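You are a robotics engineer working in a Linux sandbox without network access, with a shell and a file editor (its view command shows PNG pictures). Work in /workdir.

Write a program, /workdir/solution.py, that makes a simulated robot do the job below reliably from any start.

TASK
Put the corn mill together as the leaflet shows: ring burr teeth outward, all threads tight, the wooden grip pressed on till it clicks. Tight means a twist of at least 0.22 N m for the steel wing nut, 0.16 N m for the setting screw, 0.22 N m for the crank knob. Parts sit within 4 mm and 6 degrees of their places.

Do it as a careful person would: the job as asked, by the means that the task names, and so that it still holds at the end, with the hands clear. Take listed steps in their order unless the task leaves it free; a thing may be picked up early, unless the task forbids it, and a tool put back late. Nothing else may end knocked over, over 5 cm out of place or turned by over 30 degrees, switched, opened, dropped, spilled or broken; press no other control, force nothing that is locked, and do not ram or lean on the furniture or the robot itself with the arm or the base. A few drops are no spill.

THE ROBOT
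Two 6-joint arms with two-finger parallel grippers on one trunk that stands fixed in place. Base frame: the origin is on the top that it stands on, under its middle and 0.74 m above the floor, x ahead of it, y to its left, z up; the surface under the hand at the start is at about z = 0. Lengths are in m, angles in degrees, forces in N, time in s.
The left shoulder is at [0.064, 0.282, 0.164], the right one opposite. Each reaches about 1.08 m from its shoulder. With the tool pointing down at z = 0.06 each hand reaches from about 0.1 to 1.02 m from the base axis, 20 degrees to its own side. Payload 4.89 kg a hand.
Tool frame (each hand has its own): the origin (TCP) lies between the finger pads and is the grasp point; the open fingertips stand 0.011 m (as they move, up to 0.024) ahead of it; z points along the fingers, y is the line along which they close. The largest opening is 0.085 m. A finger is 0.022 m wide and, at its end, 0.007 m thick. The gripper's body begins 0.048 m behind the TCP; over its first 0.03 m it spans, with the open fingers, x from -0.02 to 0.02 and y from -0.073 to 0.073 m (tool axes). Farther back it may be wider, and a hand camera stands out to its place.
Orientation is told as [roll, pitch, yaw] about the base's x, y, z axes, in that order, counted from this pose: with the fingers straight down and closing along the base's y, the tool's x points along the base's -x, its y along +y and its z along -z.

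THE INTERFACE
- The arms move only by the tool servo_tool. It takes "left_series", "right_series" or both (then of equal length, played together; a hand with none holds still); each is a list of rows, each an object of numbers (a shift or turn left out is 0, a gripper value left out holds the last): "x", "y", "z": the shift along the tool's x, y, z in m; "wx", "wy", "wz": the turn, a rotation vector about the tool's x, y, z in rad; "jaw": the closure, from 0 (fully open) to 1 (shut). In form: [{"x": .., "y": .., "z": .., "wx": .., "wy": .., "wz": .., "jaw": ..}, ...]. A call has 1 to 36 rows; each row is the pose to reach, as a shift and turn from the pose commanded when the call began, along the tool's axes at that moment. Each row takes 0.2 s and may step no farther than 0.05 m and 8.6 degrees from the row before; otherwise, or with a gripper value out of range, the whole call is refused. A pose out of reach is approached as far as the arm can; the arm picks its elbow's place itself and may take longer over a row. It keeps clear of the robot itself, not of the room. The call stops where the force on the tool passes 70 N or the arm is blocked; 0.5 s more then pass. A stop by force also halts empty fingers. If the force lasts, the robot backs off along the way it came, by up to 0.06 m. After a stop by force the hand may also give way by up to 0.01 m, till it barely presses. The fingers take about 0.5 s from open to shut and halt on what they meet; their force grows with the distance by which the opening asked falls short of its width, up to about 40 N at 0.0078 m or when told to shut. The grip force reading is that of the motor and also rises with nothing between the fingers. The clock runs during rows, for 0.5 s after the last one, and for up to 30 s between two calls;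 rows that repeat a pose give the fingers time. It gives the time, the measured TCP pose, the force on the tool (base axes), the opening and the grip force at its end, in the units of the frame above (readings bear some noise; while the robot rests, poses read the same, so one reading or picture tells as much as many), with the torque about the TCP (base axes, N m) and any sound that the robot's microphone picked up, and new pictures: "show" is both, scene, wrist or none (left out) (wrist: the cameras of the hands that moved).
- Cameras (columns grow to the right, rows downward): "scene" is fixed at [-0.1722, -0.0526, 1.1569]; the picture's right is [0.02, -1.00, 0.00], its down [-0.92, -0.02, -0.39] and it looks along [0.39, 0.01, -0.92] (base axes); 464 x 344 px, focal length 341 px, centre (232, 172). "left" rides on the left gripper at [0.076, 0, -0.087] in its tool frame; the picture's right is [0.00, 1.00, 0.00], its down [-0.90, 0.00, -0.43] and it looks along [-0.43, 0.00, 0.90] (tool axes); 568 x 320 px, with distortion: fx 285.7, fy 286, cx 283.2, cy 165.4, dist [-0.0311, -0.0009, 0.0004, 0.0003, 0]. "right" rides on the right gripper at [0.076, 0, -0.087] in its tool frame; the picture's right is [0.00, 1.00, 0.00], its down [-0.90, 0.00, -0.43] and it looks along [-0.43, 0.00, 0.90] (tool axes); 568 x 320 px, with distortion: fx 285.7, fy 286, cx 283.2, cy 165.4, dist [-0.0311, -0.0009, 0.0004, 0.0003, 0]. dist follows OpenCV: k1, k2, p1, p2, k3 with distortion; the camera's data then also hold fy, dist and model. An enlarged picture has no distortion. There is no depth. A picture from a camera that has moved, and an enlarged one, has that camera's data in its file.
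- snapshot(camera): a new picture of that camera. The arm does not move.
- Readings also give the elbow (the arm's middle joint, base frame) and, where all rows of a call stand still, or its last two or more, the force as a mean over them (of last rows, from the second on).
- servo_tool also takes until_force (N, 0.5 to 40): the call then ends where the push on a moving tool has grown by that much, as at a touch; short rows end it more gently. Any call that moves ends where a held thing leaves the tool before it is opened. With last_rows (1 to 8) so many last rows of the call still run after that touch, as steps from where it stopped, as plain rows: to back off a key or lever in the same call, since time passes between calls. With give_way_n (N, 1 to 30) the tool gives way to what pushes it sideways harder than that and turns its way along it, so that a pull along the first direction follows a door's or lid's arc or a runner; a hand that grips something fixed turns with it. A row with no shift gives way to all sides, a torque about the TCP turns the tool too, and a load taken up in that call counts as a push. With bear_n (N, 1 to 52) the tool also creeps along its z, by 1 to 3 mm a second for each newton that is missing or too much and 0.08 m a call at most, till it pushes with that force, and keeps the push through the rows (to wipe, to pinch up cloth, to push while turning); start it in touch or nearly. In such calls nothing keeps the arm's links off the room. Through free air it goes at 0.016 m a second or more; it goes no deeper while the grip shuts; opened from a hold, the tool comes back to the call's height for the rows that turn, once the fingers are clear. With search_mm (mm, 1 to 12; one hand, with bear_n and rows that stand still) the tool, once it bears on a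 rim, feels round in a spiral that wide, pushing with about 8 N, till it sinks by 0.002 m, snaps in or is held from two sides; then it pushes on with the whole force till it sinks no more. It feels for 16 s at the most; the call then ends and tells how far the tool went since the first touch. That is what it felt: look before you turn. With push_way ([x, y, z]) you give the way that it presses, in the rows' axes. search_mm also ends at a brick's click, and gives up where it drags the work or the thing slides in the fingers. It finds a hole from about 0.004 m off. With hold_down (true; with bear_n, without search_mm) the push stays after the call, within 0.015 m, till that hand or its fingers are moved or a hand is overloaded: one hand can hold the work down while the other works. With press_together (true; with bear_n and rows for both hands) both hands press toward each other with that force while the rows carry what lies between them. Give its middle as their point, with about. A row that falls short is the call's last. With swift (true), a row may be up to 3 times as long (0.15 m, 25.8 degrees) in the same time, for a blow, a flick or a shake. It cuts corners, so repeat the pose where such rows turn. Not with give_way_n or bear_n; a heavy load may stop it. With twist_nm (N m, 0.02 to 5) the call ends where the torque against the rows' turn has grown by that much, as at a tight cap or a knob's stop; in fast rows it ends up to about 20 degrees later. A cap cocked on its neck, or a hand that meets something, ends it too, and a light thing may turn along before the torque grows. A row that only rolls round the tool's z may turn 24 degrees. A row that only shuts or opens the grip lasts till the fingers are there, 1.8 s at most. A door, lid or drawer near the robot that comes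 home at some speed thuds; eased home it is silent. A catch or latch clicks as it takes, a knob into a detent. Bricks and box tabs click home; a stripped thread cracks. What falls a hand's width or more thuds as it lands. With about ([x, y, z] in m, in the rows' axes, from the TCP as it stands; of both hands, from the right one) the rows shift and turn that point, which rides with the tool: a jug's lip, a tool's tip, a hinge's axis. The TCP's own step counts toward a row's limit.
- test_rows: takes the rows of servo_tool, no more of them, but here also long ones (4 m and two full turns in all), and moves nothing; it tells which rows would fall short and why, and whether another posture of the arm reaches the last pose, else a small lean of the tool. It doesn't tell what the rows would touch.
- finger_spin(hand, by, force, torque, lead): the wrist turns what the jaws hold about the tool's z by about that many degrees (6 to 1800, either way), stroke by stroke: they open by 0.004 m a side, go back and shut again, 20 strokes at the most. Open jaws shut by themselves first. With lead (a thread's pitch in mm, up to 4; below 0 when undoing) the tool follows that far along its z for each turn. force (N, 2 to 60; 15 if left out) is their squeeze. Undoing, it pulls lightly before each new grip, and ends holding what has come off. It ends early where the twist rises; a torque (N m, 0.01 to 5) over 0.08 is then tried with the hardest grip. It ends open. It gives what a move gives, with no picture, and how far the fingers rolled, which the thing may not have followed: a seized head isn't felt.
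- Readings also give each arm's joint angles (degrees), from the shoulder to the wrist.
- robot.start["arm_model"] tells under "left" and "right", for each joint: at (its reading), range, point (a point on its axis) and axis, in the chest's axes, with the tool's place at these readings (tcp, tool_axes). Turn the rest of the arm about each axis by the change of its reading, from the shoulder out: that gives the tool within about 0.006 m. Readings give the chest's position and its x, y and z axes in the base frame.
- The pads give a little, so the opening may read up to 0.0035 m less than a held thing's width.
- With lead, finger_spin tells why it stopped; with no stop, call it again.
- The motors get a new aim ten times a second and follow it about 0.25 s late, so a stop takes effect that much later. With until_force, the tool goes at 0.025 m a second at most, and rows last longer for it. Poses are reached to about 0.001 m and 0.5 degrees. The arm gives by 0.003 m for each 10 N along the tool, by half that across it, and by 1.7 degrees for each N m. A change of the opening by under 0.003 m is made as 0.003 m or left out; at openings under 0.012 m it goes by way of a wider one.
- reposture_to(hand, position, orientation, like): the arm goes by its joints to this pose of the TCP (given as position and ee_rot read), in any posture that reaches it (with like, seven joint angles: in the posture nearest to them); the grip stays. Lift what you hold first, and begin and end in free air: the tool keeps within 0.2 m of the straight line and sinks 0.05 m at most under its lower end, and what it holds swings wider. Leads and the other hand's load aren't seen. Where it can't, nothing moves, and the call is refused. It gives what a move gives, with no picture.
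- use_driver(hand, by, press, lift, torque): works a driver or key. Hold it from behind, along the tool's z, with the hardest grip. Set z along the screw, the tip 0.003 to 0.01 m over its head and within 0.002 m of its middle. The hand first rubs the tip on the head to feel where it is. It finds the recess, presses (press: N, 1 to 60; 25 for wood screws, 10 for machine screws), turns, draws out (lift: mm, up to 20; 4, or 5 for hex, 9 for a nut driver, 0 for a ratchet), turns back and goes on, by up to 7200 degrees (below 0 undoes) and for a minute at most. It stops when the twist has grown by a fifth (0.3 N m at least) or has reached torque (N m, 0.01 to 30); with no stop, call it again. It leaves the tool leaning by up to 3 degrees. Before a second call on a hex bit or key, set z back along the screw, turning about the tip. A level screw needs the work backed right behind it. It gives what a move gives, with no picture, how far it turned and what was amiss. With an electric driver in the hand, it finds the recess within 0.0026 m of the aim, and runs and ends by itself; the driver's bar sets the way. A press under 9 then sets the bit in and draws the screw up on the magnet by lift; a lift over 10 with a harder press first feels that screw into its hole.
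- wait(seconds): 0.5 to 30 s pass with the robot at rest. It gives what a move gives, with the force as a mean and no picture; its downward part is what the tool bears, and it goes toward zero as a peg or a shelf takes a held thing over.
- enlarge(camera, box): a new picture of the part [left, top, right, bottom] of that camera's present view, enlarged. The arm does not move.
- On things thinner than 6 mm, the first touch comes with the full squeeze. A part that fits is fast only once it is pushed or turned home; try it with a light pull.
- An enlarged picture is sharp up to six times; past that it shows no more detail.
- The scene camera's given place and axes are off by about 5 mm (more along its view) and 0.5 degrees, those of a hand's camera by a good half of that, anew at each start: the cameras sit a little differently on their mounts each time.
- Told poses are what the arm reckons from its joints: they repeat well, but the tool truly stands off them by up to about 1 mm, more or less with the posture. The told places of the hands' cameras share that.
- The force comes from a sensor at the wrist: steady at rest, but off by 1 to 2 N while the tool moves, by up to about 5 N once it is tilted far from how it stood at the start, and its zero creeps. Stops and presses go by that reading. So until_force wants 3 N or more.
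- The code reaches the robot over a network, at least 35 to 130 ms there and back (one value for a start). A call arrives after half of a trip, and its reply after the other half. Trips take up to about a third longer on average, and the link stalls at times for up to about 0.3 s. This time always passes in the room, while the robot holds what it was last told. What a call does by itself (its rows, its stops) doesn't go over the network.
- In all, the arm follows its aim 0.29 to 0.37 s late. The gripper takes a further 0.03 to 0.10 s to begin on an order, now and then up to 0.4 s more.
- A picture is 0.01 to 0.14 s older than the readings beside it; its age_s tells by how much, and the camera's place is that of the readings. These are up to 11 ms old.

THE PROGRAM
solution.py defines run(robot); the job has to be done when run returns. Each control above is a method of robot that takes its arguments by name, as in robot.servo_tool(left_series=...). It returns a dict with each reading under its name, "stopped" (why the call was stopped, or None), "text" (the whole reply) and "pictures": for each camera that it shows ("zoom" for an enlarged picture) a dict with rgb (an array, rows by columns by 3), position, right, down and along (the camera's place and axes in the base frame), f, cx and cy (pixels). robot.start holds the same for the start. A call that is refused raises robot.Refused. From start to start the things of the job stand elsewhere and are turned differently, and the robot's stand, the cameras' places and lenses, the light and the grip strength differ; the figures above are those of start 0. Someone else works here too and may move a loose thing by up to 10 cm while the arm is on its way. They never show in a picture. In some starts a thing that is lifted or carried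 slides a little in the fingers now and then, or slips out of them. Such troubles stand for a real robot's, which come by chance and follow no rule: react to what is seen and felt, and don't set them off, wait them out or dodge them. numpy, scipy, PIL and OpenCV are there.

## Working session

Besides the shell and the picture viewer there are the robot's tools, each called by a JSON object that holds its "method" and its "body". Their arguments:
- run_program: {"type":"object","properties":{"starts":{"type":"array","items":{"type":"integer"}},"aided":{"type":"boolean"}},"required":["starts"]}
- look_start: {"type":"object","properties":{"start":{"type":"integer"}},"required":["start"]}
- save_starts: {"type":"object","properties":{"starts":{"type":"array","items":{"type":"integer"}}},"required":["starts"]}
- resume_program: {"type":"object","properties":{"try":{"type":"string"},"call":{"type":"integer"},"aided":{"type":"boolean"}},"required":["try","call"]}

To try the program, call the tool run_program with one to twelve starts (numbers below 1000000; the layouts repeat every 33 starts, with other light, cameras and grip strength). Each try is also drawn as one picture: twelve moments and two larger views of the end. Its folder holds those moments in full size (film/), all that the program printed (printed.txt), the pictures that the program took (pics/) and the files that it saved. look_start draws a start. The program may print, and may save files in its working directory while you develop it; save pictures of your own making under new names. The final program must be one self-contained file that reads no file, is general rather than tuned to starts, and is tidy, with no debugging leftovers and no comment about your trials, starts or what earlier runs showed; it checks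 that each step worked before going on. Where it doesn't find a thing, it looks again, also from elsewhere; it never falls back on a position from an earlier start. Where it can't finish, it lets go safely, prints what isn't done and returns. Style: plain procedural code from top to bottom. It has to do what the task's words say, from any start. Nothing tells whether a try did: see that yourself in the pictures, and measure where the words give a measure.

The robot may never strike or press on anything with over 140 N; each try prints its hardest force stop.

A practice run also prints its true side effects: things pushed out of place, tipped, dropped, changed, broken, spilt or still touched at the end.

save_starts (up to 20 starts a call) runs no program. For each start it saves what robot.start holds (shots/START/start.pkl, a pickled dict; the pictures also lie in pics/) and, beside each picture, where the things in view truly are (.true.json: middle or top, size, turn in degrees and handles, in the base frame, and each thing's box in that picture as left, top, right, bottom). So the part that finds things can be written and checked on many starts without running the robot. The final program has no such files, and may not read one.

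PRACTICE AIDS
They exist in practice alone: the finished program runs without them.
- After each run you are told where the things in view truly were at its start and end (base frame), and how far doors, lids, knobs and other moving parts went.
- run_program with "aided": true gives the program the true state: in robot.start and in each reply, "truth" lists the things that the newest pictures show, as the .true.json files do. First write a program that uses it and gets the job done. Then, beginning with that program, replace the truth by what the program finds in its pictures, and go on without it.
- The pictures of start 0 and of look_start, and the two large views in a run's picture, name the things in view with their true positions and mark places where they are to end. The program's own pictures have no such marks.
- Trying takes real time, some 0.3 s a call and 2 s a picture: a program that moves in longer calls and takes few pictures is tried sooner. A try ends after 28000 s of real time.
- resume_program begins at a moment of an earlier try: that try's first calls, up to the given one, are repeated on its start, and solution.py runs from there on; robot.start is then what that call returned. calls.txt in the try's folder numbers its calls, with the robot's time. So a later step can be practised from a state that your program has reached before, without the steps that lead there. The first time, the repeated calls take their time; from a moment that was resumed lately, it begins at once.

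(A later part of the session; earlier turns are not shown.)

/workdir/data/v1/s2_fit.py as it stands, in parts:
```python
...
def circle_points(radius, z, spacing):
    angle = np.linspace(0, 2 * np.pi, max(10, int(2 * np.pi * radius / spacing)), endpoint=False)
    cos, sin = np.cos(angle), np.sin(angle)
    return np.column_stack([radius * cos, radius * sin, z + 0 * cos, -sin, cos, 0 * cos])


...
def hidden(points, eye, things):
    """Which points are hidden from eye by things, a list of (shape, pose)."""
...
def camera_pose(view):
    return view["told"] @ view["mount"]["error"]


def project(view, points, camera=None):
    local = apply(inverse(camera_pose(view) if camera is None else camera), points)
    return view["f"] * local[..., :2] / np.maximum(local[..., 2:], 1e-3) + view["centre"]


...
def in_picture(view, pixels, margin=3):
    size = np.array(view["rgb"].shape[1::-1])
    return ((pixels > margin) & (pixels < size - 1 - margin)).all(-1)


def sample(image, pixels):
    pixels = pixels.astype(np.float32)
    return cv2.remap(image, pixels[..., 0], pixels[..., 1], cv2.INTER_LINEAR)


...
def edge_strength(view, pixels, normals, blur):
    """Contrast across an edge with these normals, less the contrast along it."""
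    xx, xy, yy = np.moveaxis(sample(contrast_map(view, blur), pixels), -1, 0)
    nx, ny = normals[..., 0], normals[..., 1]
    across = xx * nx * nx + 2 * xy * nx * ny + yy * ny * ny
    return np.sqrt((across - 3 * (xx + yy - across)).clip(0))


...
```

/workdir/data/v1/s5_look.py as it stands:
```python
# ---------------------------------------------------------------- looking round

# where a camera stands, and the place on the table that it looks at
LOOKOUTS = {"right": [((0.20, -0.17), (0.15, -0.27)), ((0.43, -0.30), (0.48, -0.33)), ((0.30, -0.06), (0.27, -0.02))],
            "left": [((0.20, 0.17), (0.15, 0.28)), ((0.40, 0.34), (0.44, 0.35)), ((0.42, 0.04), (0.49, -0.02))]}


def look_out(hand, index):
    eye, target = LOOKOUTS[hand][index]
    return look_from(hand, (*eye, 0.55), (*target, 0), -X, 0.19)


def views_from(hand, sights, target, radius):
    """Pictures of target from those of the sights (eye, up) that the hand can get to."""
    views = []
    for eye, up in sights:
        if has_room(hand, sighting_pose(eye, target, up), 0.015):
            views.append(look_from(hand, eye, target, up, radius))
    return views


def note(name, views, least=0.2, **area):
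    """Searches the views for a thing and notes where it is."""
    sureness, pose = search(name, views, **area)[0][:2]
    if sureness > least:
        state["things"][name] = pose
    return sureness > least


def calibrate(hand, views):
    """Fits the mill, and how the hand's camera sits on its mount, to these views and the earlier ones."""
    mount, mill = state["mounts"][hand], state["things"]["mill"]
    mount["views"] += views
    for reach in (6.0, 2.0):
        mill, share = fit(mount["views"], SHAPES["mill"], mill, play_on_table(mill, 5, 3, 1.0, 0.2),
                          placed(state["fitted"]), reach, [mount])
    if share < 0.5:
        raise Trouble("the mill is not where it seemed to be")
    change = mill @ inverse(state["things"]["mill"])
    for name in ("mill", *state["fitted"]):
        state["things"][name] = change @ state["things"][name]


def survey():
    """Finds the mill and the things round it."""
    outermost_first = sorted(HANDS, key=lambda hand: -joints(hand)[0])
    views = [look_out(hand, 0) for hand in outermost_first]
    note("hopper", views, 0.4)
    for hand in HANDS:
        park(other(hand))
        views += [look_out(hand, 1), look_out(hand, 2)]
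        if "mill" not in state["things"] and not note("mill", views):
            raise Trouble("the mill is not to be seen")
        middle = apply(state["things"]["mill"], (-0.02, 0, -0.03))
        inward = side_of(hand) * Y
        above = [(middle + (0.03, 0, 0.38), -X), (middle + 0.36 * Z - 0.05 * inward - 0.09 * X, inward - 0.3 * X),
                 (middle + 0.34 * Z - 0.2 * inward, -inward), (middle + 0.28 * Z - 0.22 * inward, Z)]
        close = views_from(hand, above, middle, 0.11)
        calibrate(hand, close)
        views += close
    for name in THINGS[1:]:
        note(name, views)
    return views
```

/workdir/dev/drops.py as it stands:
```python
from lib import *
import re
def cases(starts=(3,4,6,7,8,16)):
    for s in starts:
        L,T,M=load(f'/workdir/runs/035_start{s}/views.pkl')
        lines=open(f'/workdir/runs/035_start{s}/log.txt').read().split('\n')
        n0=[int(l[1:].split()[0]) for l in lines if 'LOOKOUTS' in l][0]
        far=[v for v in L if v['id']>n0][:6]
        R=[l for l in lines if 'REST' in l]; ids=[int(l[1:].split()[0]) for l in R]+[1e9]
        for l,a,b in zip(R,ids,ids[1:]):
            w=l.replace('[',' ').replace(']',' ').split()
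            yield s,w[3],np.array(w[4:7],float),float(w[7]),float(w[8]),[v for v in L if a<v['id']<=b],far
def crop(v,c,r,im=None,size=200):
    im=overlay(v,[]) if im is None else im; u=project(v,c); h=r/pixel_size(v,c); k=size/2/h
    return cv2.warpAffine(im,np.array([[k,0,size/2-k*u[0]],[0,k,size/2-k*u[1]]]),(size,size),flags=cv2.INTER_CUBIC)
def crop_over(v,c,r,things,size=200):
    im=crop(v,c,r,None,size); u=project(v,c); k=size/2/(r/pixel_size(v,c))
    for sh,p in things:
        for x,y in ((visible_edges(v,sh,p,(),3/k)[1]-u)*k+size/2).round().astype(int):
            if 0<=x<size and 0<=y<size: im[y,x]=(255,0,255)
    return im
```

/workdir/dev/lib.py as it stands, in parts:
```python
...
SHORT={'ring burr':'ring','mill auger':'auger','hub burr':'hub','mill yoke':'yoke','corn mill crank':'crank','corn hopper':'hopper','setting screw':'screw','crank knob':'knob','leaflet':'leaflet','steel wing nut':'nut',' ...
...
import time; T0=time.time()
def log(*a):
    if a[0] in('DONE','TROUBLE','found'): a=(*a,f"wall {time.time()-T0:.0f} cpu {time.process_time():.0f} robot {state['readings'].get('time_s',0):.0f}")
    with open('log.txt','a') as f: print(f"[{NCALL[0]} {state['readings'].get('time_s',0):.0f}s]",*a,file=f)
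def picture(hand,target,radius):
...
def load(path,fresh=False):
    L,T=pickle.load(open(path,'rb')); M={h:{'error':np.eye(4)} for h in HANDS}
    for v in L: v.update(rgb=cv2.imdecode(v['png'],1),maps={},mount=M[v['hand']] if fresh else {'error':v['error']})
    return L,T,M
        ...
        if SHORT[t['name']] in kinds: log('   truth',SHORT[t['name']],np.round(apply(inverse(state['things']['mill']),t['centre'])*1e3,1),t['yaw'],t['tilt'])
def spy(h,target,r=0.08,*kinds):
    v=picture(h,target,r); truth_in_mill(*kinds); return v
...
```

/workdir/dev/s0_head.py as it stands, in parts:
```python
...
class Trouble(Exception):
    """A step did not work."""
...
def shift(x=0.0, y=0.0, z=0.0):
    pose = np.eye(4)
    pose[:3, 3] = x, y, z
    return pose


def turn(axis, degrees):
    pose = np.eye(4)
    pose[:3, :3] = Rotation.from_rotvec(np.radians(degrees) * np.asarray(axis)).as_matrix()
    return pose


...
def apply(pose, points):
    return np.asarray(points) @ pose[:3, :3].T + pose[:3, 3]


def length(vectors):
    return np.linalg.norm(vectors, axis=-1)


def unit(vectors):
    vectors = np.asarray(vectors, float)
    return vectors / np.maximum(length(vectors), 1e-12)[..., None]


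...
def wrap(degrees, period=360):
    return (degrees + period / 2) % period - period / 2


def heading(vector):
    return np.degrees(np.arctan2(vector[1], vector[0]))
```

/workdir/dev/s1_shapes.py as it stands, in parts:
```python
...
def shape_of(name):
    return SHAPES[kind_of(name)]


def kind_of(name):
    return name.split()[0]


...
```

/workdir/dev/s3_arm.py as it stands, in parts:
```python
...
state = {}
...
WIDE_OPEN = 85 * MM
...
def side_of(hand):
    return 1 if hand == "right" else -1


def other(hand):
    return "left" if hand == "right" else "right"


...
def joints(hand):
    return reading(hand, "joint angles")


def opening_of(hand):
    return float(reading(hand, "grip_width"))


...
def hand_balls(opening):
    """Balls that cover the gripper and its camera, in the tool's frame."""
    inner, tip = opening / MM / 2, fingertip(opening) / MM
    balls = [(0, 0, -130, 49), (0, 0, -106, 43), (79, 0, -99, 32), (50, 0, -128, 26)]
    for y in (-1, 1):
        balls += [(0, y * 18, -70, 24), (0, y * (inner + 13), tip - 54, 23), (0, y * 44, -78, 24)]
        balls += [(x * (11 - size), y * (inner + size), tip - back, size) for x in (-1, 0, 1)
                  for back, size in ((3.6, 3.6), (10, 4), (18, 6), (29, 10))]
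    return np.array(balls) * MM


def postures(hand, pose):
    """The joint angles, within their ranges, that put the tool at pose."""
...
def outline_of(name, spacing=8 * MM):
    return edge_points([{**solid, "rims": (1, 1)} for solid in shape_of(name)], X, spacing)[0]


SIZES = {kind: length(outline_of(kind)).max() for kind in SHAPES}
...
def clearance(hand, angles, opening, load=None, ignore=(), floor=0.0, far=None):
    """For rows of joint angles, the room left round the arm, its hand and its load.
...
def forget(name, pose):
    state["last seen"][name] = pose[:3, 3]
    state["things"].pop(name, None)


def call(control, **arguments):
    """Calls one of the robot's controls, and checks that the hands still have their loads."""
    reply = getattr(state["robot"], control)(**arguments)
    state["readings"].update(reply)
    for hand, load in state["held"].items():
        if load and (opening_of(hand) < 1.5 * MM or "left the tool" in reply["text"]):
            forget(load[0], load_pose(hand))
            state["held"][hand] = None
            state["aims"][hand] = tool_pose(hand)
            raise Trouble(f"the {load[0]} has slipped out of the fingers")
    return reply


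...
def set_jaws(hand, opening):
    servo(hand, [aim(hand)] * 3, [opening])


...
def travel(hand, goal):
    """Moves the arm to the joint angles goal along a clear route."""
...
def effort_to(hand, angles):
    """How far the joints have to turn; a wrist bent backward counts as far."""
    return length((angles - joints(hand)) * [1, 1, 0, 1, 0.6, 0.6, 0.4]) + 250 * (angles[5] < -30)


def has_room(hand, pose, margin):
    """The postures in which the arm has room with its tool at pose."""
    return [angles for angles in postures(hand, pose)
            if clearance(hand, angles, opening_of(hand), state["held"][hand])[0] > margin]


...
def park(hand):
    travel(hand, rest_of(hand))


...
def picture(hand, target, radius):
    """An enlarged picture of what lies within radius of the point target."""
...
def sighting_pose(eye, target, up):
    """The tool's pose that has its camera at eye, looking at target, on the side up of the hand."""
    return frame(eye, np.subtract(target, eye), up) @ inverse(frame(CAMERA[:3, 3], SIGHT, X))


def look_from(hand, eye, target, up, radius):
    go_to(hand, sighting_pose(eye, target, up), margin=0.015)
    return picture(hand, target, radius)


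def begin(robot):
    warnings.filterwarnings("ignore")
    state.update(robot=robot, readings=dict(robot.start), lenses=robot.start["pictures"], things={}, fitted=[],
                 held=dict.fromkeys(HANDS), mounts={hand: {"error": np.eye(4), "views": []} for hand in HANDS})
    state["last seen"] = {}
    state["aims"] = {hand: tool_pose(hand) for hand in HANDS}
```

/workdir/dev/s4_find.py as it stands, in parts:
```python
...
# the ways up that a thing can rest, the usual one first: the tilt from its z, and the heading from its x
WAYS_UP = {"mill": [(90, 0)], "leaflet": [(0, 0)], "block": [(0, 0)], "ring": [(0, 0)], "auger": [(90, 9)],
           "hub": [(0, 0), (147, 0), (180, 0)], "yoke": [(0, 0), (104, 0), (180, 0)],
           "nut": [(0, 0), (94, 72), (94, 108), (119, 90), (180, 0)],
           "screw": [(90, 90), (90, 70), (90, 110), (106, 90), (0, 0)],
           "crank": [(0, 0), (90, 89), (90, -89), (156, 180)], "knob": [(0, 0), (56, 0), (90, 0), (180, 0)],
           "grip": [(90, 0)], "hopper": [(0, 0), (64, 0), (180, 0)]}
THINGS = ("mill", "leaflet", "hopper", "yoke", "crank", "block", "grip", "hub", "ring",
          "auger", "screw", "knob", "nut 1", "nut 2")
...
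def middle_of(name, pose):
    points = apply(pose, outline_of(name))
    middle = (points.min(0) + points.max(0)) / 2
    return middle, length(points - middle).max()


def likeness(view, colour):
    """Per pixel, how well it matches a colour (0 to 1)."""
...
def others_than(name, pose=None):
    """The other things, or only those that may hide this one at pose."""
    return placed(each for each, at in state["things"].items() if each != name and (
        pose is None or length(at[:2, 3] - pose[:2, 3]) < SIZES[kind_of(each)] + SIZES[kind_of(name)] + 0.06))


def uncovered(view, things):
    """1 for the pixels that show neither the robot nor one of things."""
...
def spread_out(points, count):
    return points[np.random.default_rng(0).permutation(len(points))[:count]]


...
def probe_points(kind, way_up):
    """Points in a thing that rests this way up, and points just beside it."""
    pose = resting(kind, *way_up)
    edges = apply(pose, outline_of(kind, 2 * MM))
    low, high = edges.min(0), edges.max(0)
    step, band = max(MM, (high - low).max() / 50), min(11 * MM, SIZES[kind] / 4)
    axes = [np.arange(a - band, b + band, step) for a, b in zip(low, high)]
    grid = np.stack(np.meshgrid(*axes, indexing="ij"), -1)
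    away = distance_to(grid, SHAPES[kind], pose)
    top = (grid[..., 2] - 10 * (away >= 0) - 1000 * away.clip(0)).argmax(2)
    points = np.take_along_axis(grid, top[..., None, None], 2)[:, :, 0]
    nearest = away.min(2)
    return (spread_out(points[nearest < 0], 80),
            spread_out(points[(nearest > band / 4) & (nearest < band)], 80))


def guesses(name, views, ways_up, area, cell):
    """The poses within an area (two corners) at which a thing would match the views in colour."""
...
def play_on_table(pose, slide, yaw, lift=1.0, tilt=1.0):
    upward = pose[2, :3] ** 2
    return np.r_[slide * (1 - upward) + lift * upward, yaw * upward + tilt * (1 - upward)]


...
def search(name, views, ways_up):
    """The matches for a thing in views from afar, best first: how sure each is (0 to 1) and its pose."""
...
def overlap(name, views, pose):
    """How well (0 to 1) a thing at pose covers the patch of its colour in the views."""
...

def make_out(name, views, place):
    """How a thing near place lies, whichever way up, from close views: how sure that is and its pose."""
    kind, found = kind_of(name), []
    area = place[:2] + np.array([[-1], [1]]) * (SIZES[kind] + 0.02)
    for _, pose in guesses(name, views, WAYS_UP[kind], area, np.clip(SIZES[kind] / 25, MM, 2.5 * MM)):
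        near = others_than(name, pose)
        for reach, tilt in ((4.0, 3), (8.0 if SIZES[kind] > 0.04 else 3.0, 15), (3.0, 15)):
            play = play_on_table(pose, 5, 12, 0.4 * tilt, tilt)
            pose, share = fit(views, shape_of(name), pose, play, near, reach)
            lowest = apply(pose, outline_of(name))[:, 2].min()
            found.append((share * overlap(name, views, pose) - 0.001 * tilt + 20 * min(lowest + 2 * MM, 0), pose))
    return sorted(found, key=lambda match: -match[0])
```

View /workdir/m0.png

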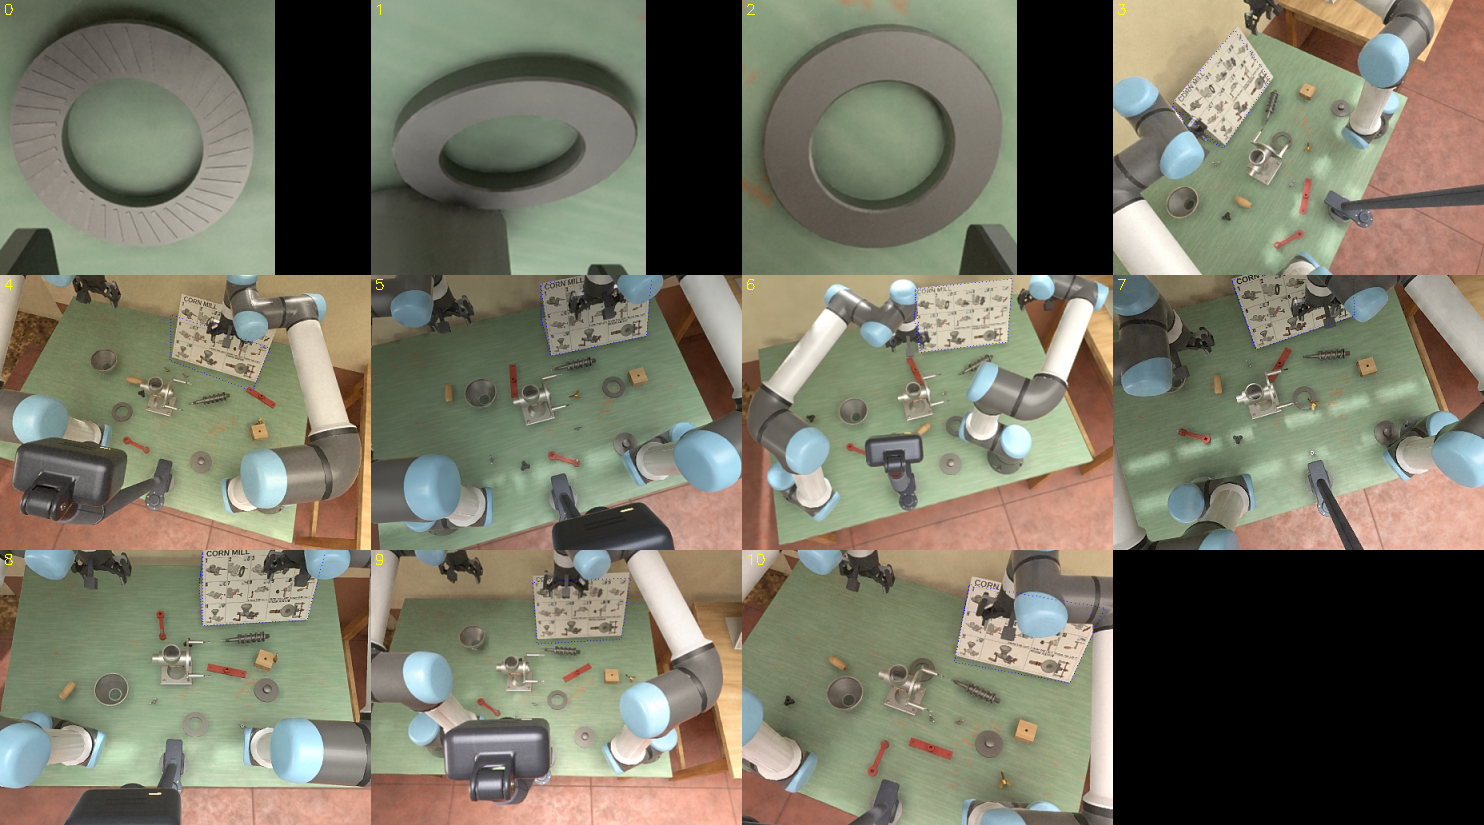

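```bash
cd /workdir/dev
python - <<'E'
s=open('s4_find.py').read()
s=s.replace('"ring": [(0, 0)], "auger"','"ring": [(0, 0), (90, 0)], "auger"')
s=s.replace('''    low, high = edges.min(0), edges.max(0)
''','''    low, high = edges.min(0), edges.max(0)
    if kind == "leaflet":
        high[0] = low[0] + 30 * MM
''')
s=s.replace("step, band = max(MM, (high - low).max() / 50), min(11 * MM, SIZES[kind] / 4)","step, band = np.clip((high - low).max() / 50, MM, 4 * MM), min(11 * MM, SIZES[kind] / 4)")
a=s.index('def make_out')
s=s[:a]+'''def face_points(view, name, pose, radius, height):
    """Pixels on a circle round a thing's axis, the circle's directions there, and which of them show."""
    points = circle_points(radius, height, 0.5 * MM)
    world = apply(pose, points[:, :3])
    pixels = project(view, world)
    along = unit(project(view, apply(pose, points[:, :3] + 1e-4 * points[:, 3:])) - pixels)
    screens = [(shape_of(name), pose), *view["fingers"], *others_than(name, pose)]
    return pixels, along, in_picture(view, pixels) & ~hidden(world, camera_pose(view)[:3, 3], screens)


def brass_mismatch(view, pose):
    """How far (0 to 1) the brass in the view differs from what the foot of a knob at pose would show."""
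    pixels, _, seen = face_points(view, "knob", pose, 6.5 * MM, 0)
    top, _, top_seen = face_points(view, "knob", pose, 6.5 * MM, 20.3 * MM)
    brass = likeness(view, "brass")
    return np.mean(seen * (1 - sample(brass, pixels[None])[0]) / 2 + top_seen * sample(brass, top[None])[0])


def toothiness(view, pose):
    """How much more of its contrast the ring burr's outer face has round the ring than across it."""
    pixels, along, seen = map(np.concatenate, zip(*[face_points(view, "ring", pose, radius * MM, 9 * MM)
                                                    for radius in (32, 35, 38, 41)]))
    if seen.mean() < 0.2:
        return 0.0
    around, across = [edge_strength(view, pixels[None, seen], normals[None, seen], 0.9).mean()
                      for normals in (along, along[:, ::-1] * [1, -1])]
    return around / (across + 1e-4)


def make_out(name, views, place):
    """How a thing near place lies, whichever way up, from close views: how sure that is and its pose."""
    kind, found = kind_of(name), []
    area = place[:2] + np.array([[-1], [1]]) * (SIZES[kind] + 0.02)
    for _, pose in guesses(name, views, WAYS_UP[kind], area, np.clip(SIZES[kind] / 25, MM, 2.5 * MM)):
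        near = others_than(name, pose)
        for reach, tilt in ((4.0, 0.5), (8.0 if SIZES[kind] > 0.04 else 4.0, 15), (3.0, 15)):
            play = play_on_table(pose, 5, 12, 0.4 * tilt, tilt)
            pose, share = fit(views, shape_of(name), pose, play, near, reach)
            sunk = max(0, -apply(pose, outline_of(name))[:, 2].min() - 2 * MM)
            doubt = 0.002 * tilt + 20 * sunk
            if kind == "knob":
                doubt += 0.2 * np.mean([brass_mismatch(view, pose) for view in views])
            found.append((share * overlap(name, views, pose) - doubt, pose))
    sureness, pose = max(found, key=lambda match: match[0])
    log('made out', name, round(sureness, 2), pose[:3, 3], 'up', round(np.degrees(np.arccos(pose[2, 2]))), round(heading(pose[2, :3])), 'alt', max([(round(float(a), 2), round(np.degrees(np.arccos(q[2, 2])))) for a, q in found if q[:3, 2] @ pose[:3, 2] < 0.9], default=None))
    if kind == "ring":
        sides = [pose, pose @ shift(z=9 * MM) @ turn(X, 180)]
        log('teeth', [[round(float(toothiness(view, side)), 1) for view in views] for side in sides])
        pose = max(sides, key=lambda side: max(toothiness(view, side) for view in views) or 2.0)
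    return sureness, pose


'''
open('s4_find.py','w').write(s)

s=open('s3_arm.py').read()
s=s.replace('''    state["last seen"][name] = pose[:3, 3]
    state["things"].pop(name, None)
''','''    state["last seen"][name] = pose
    state["things"].pop(name, None)
    state["fitted"].discard(name)
''')
s=s.replace('''    reply = getattr(state["robot"], control)(**arguments)
''','''    try:
        reply = getattr(state["robot"], control)(**arguments)
    except state["robot"].Refused as refusal:
        raise Trouble(str(refusal)) from None
''')
s=s.replace("fitted=[],","fitted=set(),")
s=s.replace('''                  for back, size in ((3.6, 3.6), (10, 4), (18, 6), (29, 10))]
''','''                  for back, size in ((3.6, 3.6), (10, 4), (18, 6), (29, 10))]
        balls += [(x, y * (inner + out), tip, 0) for x in (-11, 11) for out in (0, 7)]
''')
open('s3_arm.py','w').write(s)

s=open('s5_look.py').read()
a=s.index('def calibrate'); b=s.index('def survey')
cal=s[a:b]
s='''# ---------------------------------------------------------------- looking round

# where a camera stands, and the place on the table that it looks at; the first three make the survey
LOOKOUTS = {
    "right": [((0.20, -0.17, 0.55), (0.15, -0.27)), ((0.43, -0.30, 0.55), (0.48, -0.33)),
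              ((0.30, -0.06, 0.55), (0.27, -0.02)), ((0.30, -0.32, 0.40), (0.36, -0.02)),
              ((0.42, -0.12, 0.50), (0.56, -0.14)), ((0.40, -0.52, 0.55), (0.45, -0.56))],
    "left": [((0.20, 0.17, 0.55), (0.15, 0.28)), ((0.40, 0.34, 0.55), (0.44, 0.35)),
             ((0.42, 0.04, 0.55), (0.49, -0.02)), ((0.38, 0.34, 0.40), (0.34, 0.02)),
             ((0.55, 0.32, 0.55), (0.68, 0.28)), ((0.24, 0.08, 0.50), (0.05, 0.05))]}


def views_from(hand, sights, target, radius):
    """Pictures of target from those of the sights (eye, up) that the hand can get to."""
    return [look_from(hand, eye, target, up, radius) for eye, up in sights
            if has_room(hand, sighting_pose(eye, target, up), 0.015)]


def look_out(hand, index):
    eye, target = LOOKOUTS[hand][index]
    return views_from(hand, [(eye, -X)], np.r_[target, 0], 0.19)


def note(name, views, least):
    """Searches the views for a thing, first the usual way up, and notes where it is."""
    ways_up = WAYS_UP[kind_of(name)]
    sureness, pose = search(name, views, ways_up[:1])[0]
    if sureness < 0.3 and ways_up[1:]:
        sureness, pose = search(name, views, ways_up)[0]
    log('note', name, round(sureness, 2), pose[:3, 3], round(pose[2, 2], 2))
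    if sureness > least:
        state["things"][name] = pose
    return sureness > least


'''+cal+'''def survey():
    """Finds the mill and the things round it."""
    outermost_first = sorted(HANDS, key=lambda hand: -joints(hand)[0])
    views = [view for hand in outermost_first for view in look_out(hand, 0)]
    note("hopper", views, 0.4)
    for hand in HANDS:
        park(other(hand))
        views += look_out(hand, 1) + look_out(hand, 2)
        if "mill" not in state["things"] and not note("mill", views, 0.2):
            raise Trouble("the mill is not to be seen")
        middle = apply(state["things"]["mill"], (-0.02, 0, -0.03))
        inward = side_of(hand) * Y
        above = [(middle + (0.03, 0, 0.38), -X), (middle + (-0.09, 0, 0.36) - 0.05 * inward, inward - 0.3 * X),
                 (middle + 0.34 * Z - 0.2 * inward, -inward), (middle + 0.28 * Z - 0.22 * inward, Z)]
        note("leaflet", views, 0.15)
        close = views_from(hand, above, middle, 0.11)
        calibrate(hand, close)
        views += close
    for name in THINGS[1:]:
        note(name, views, 0.2)


def viewpoints(hand, points, screens, distances, leans):
    """Postures in which the hand's camera sees points: what each is worth, the way to it from them, and it."""
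    target = (points.min(0) + points.max(0)) / 2
    options = []
    for far, lean, yaw in product(distances, leans, range(0, 360, 30)):
        way = apply(turn(Z, yaw) @ turn(Y, lean), Z)
        eye = target + far * way
        worth = -2 * hidden(points, eye, screens).mean() - 4 * far
        options += [(worth - effort_to(hand, angles) / 500, way, angles) for up in (X, -X, Y, -Y)
                    for angles in postures(hand, sighting_pose(eye, target, up + 0.5 * Z)) if abs(angles[5]) > 15]
    return options


def examine(name, pose):
    """Looks at what seems to be a thing from three sides: how sure it is to be that, and its pose."""
    middle, radius = middle_of(name, pose)
    points, views, ways = spread_out(apply(pose, outline_of(name)), 40), [], []
    for hand in hands_near(middle):
        clear_for(hand)
        options = viewpoints(hand, points, others_than(name, pose), (0.24, 0.3, 0.38), (12, 30, 42))
        while options and len(views) < 3:
            options.sort(key=lambda option: option[0] + min([0.7, *[length(option[1] - way) for way in ways]])
                         - 3 * abs(option[1][2] - 0.87))
            _, way, angles = options.pop()
            if clearance(hand, angles, WIDE_OPEN)[0] > 0.02:
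                travel(hand, angles)
                views.append(picture(hand, middle, radius + 0.025))
                ways.append(way)
        if len(views) == 3:
            break
    return make_out(name, views, middle) if views else (0.0, pose)


def hands_near(place):
    return HANDS if place[1] > 0 else HANDS[::-1]


def clear_for(hand):
    """Gets the other arm out of the way, and the hand's fingers out of its camera's sight."""
    park(other(hand))
    if opening_of(hand) < 0.08:
        set_jaws(hand, WIDE_OPEN)


def take_stock(view, views):
    """Finds the loose things again that a new view shows to have moved."""
    for name in THINGS[2:]:
        pose = state["things"].get(name)
        if pose is not None and name not in state["fitted"]:
            points = apply(pose, outline_of(name))
            pixels = project(view, points)
            if (in_picture(view, pixels).all() and sample(uncovered(view, others_than(name)), pixels[None]).min() > 0
                    and overlap(name, [view], pose) < 0.25):
                log('gone', name)
                forget(name, pose)
                note(name, views, 0.3)


def look_for(name):
    """Looks over the table till it finds a thing, first where it was last, and sees how it lies."""
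    last = state["last seen"].get(name, shift(0.3))[:3, 3] * [1, 1, 0]
    views, examined = [], []
    for tour, hand in product(([None, 1, 2, 0], [3, 4, 5]), hands_near(last)):
        for index in tour:
            clear_for(hand)
            over = np.clip(last - 0.04 * X, (0.2, -0.35, 0.48), (0.45, 0.35, 0.48))
            for view in views_from(hand, [(over, -X)], last, 0.17) if index is None else look_out(hand, index):
                views.append(view)
                take_stock(view, views)
                for sureness, pose in search(name, views, WAYS_UP[kind_of(name)]):
                    middle = middle_of(name, pose)[0]
                    if sureness > max(0.3 - 0.02 * len(views), 0.1) and all(
                            length(middle - place) > 0.03 for place, _, _ in examined):
                        log('candidate', name, round(sureness, 2), middle)
                        examined.append((middle, *examine(name, pose)))
                        log_truth(name)
                        break
                _, sureness, pose = max(examined, key=lambda each: each[1], default=(None, 0, None))
                if sureness > 0.38 - 0.015 * len(views):
                    state["things"][name] = pose
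                    return
    raise Trouble(f"the {name} is nowhere to be seen")


'''
open('s5_look.py','w').write(s)
s=open('lib.py').read()
s=s.replace("def spy(h,",'''def log_truth(name):
    for t in state['readings'].get('truth') or []:
        if SHORT[t['name']]==kind_of(name): log('   truth',name,t['centre'],t['yaw'],t['tilt'])
def spy(h,''')
s=s.replace("def log(*a):\n","def log(*a):\n    if 'robot' not in state: return print(*a) if os.environ.get('V') else None\n")
open('lib.py','w').write(s)
E
cat > t.py <<'E'
from drops import *
warnings.filterwarnings('ignore')
for f in sorted(glob.glob('/workdir/runs/03[4-5]*/views.pkl')):
    L,T,M=load(f)
    n=[i for i,v in enumerate(L) if 'ring' in v['things'] or 'yoke' in v['things']][0]
    state['things']={'mill':L[n]['things']['mill']}
    t=[x for (k,_),x in T.items() if k=='leaflet'][0]
    out=[]
    for views in (L[:4],L[:n]):
        F=search('leaflet',views,[(0,0)]); out.append([(round(float(a),2),((p[:2,3]-t['centre'][:2])*1e3).round(),round(wrap(heading(p[:3,0])-t['yaw']-90))) for a,p in F[:1]])
    print(f.split('/')[-2],out)
    out=[]
    for l in open(f.replace('views.pkl','log.txt')):
        if ' close ' in l:
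            i=int(l[1:].split()[0]); name=l.split(' close ')[1].split(' (')[0]; v=[v for v in L if v['id']==i][0]; state['things']=v['things']; p=v['things'][name]
            p,sh=fit([v],shape_of(name),p,play_on_table(p,5,8,.2,.3),others_than(name),4.0); out.append(f'{name[:3]} {sh*100:.0f}/{overlap(name,[v],p)*100:.0f}')
    print('    ',' '.join(out))
E
python t.py | sed 's/array//g'
```

```text
034_start1 [[(0.68, ([ 2., -4.]), 0)], [(0.79, ([ 2., -4.]), 0)]]
     rin 91/91 aug 60/76 hub 87/90 yok 89/87 nut 60/49 nut 52/50 scr 78/86 hop 89/94 gri 90/99 kno 61/82 cra 90/82 kno 61/81
034_start14 [[(0.81, ([-3.,  3.]), 0)], [(0.81, ([-3.,  3.]), 0)]]
     kno 64/66 kno 64/75 nut 60/32 rin 87/83 aug 66/67 hub 93/98 yok 91/94 nut 68/50 nut 64/74 scr 78/85 scr 56/78 scr 21/22
034_start15 [[(0.61, ([ 7., -6.]), 0)], [(0.78, ([6., 2.]), 0)]]
     yok 92/95 aug 69/72 nut 56/25 rin 91/90 rin 84/54 rin 90/88 aug 62/80 hub 89/74 hub 90/93 yok 92/95 nut 60/41 nut 61/52 scr 83/90 hop 90/94 kno 63/81 cra 47/61 kno 70/85 kno 60/82 kno 2/0 kno 63/80 gri 95/98 gri 78/91Traceback (most recent call last):
  File "/workdir/dev/t.py", line 7, in <module>
    t=[x for (k,_),x in T.items() if k=='leaflet'][0]
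      ~~~~~~~~~~~~~~~~~~~~~~~~~~~~~~~~~~~~~~~~~~~~^^^
IndexError: list index out of range
```

```bash
cd /workdir/dev && sed -i "s/    t=\[x for (k,_),x in T.items() if k=='leaflet'\]\[0\]/    t=([x for (k,_),x in T.items() if k=='leaflet']+[{'centre':[0,0],'yaw':-90}])[0]/" t.py && python t.py | sed 's/array//g' | tail -n +7
```

```text
035_start10 [[(0.86, ([677., -94.]), -2)], [(0.82, ([677., -94.]), -2)]]
     rin 94/92 aug 61/80 hub 91/89 yok 73/60 yok 74/63 yok 70/68 yok 75/66 yok 74/62 yok 74/64 nut 60/46 nut 59/50 scr 79/87 kno 64/74 hop 91/94
035_start12 [[(0.73, ([ 612., -202.]), 4)], [(0.83, ([ 612., -202.]), 4)]]
     rin 94/85 aug 66/41 hub 90/83 nut 56/49 nut 61/74 cra 93/73 kno 62/83 gri 91/49 hop 93/84
035_start16 [[(0.8, ([-2., -4.]), 0)], [(0.81, ([-2., -4.]), 0)]]
     rin 95/91 aug 66/78 hub 93/97 yok 19/16 yok 93/95 nut 23/17 nut 11/1 nut 12/2 nut 10/1 nut 16/0 nut 12/0 scr 81/85 cra 95/86 kno 59/69 gri 95/95 hop 90/94
035_start2 [[(0.67, ([ 677., -286.]), 0)], [(0.84, ([ 677., -286.]), 0)]]
     rin 89/90 aug 63/50 hub 89/80 yok 22/26 yok 90/93 yok 90/94 yok 91/94 yok 88/92 yok 91/96 nut 7/2 nut 32/9 nut 60/28 nut 12/6 nut 24/29 nut 22/8 nut 18/19 nut 22/10 nut 20/9 cra 97/78 kno 77/88 gri 94/86 hop 92/91
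035_start3 [[(0.82, ([-4., -0.]), 0)], [(0.8, ([-4., -0.]), 0)]]
     rin 95/90 aug 64/75 hub 94/98 yok 90/93 nut 52/31 nut 45/22 nut 65/30 nut 13/18 nut 59/22 nut 59/28 scr 76/90 kno 63/74 hop 91/92
035_start4 [[(0.86, ([-0.,  1.]), 0)], [(0.84, ([-0.,  1.]), 0)]]
     rin 86/82 aug 65/69 hub 91/97 yok 91/95 nut 55/51 nut 66/40 kno 62/68 gri 95/74 hop 90/93
035_start6 [[(0.71, ([-67.,  22.]), 2)], [(0.84, ([-68.,  28.]), 2)]]
     rin 92/90 aug 67/68 hub 92/93 yok 49/61 yok 42/33 yok 44/28 yok 38/40 yok 55/48 yok 59/72 nut 64/56 scr 81/82 kno 16/32 kno 67/84 hop 89/91
035_start7 [[(0.6, ([  8., -17.]), 4)], [(0.86, ([  5., -13.]), 4)]]
     rin 88/82 aug 65/81 hub 93/83 yok 92/95 nut 60/48 nut 55/22 scr 6/0 scr 44/65 scr 19/0 scr 45/49 scr 17/35 kno 63/70 hop 93/94
035_start8 [[(0.53, ([ 2., -2.]), 0)], [(0.86, ([-1.,  3.]), 1)]]
     rin 94/93 aug 68/71 hub 88/96 yok 94/96 nut 54/34 nut 60/31 scr 85/85 kno 59/66 hop 90/93
035_start9 [[(0.71, ([ 665., -235.]), -2)], [(0.87, ([ 667., -235.]), -2)]]
     rin 92/89 aug 59/75 hub 81/94 yok 89/96 nut 61/44 nut 61/49 kno 63/72 hop 91/94
```

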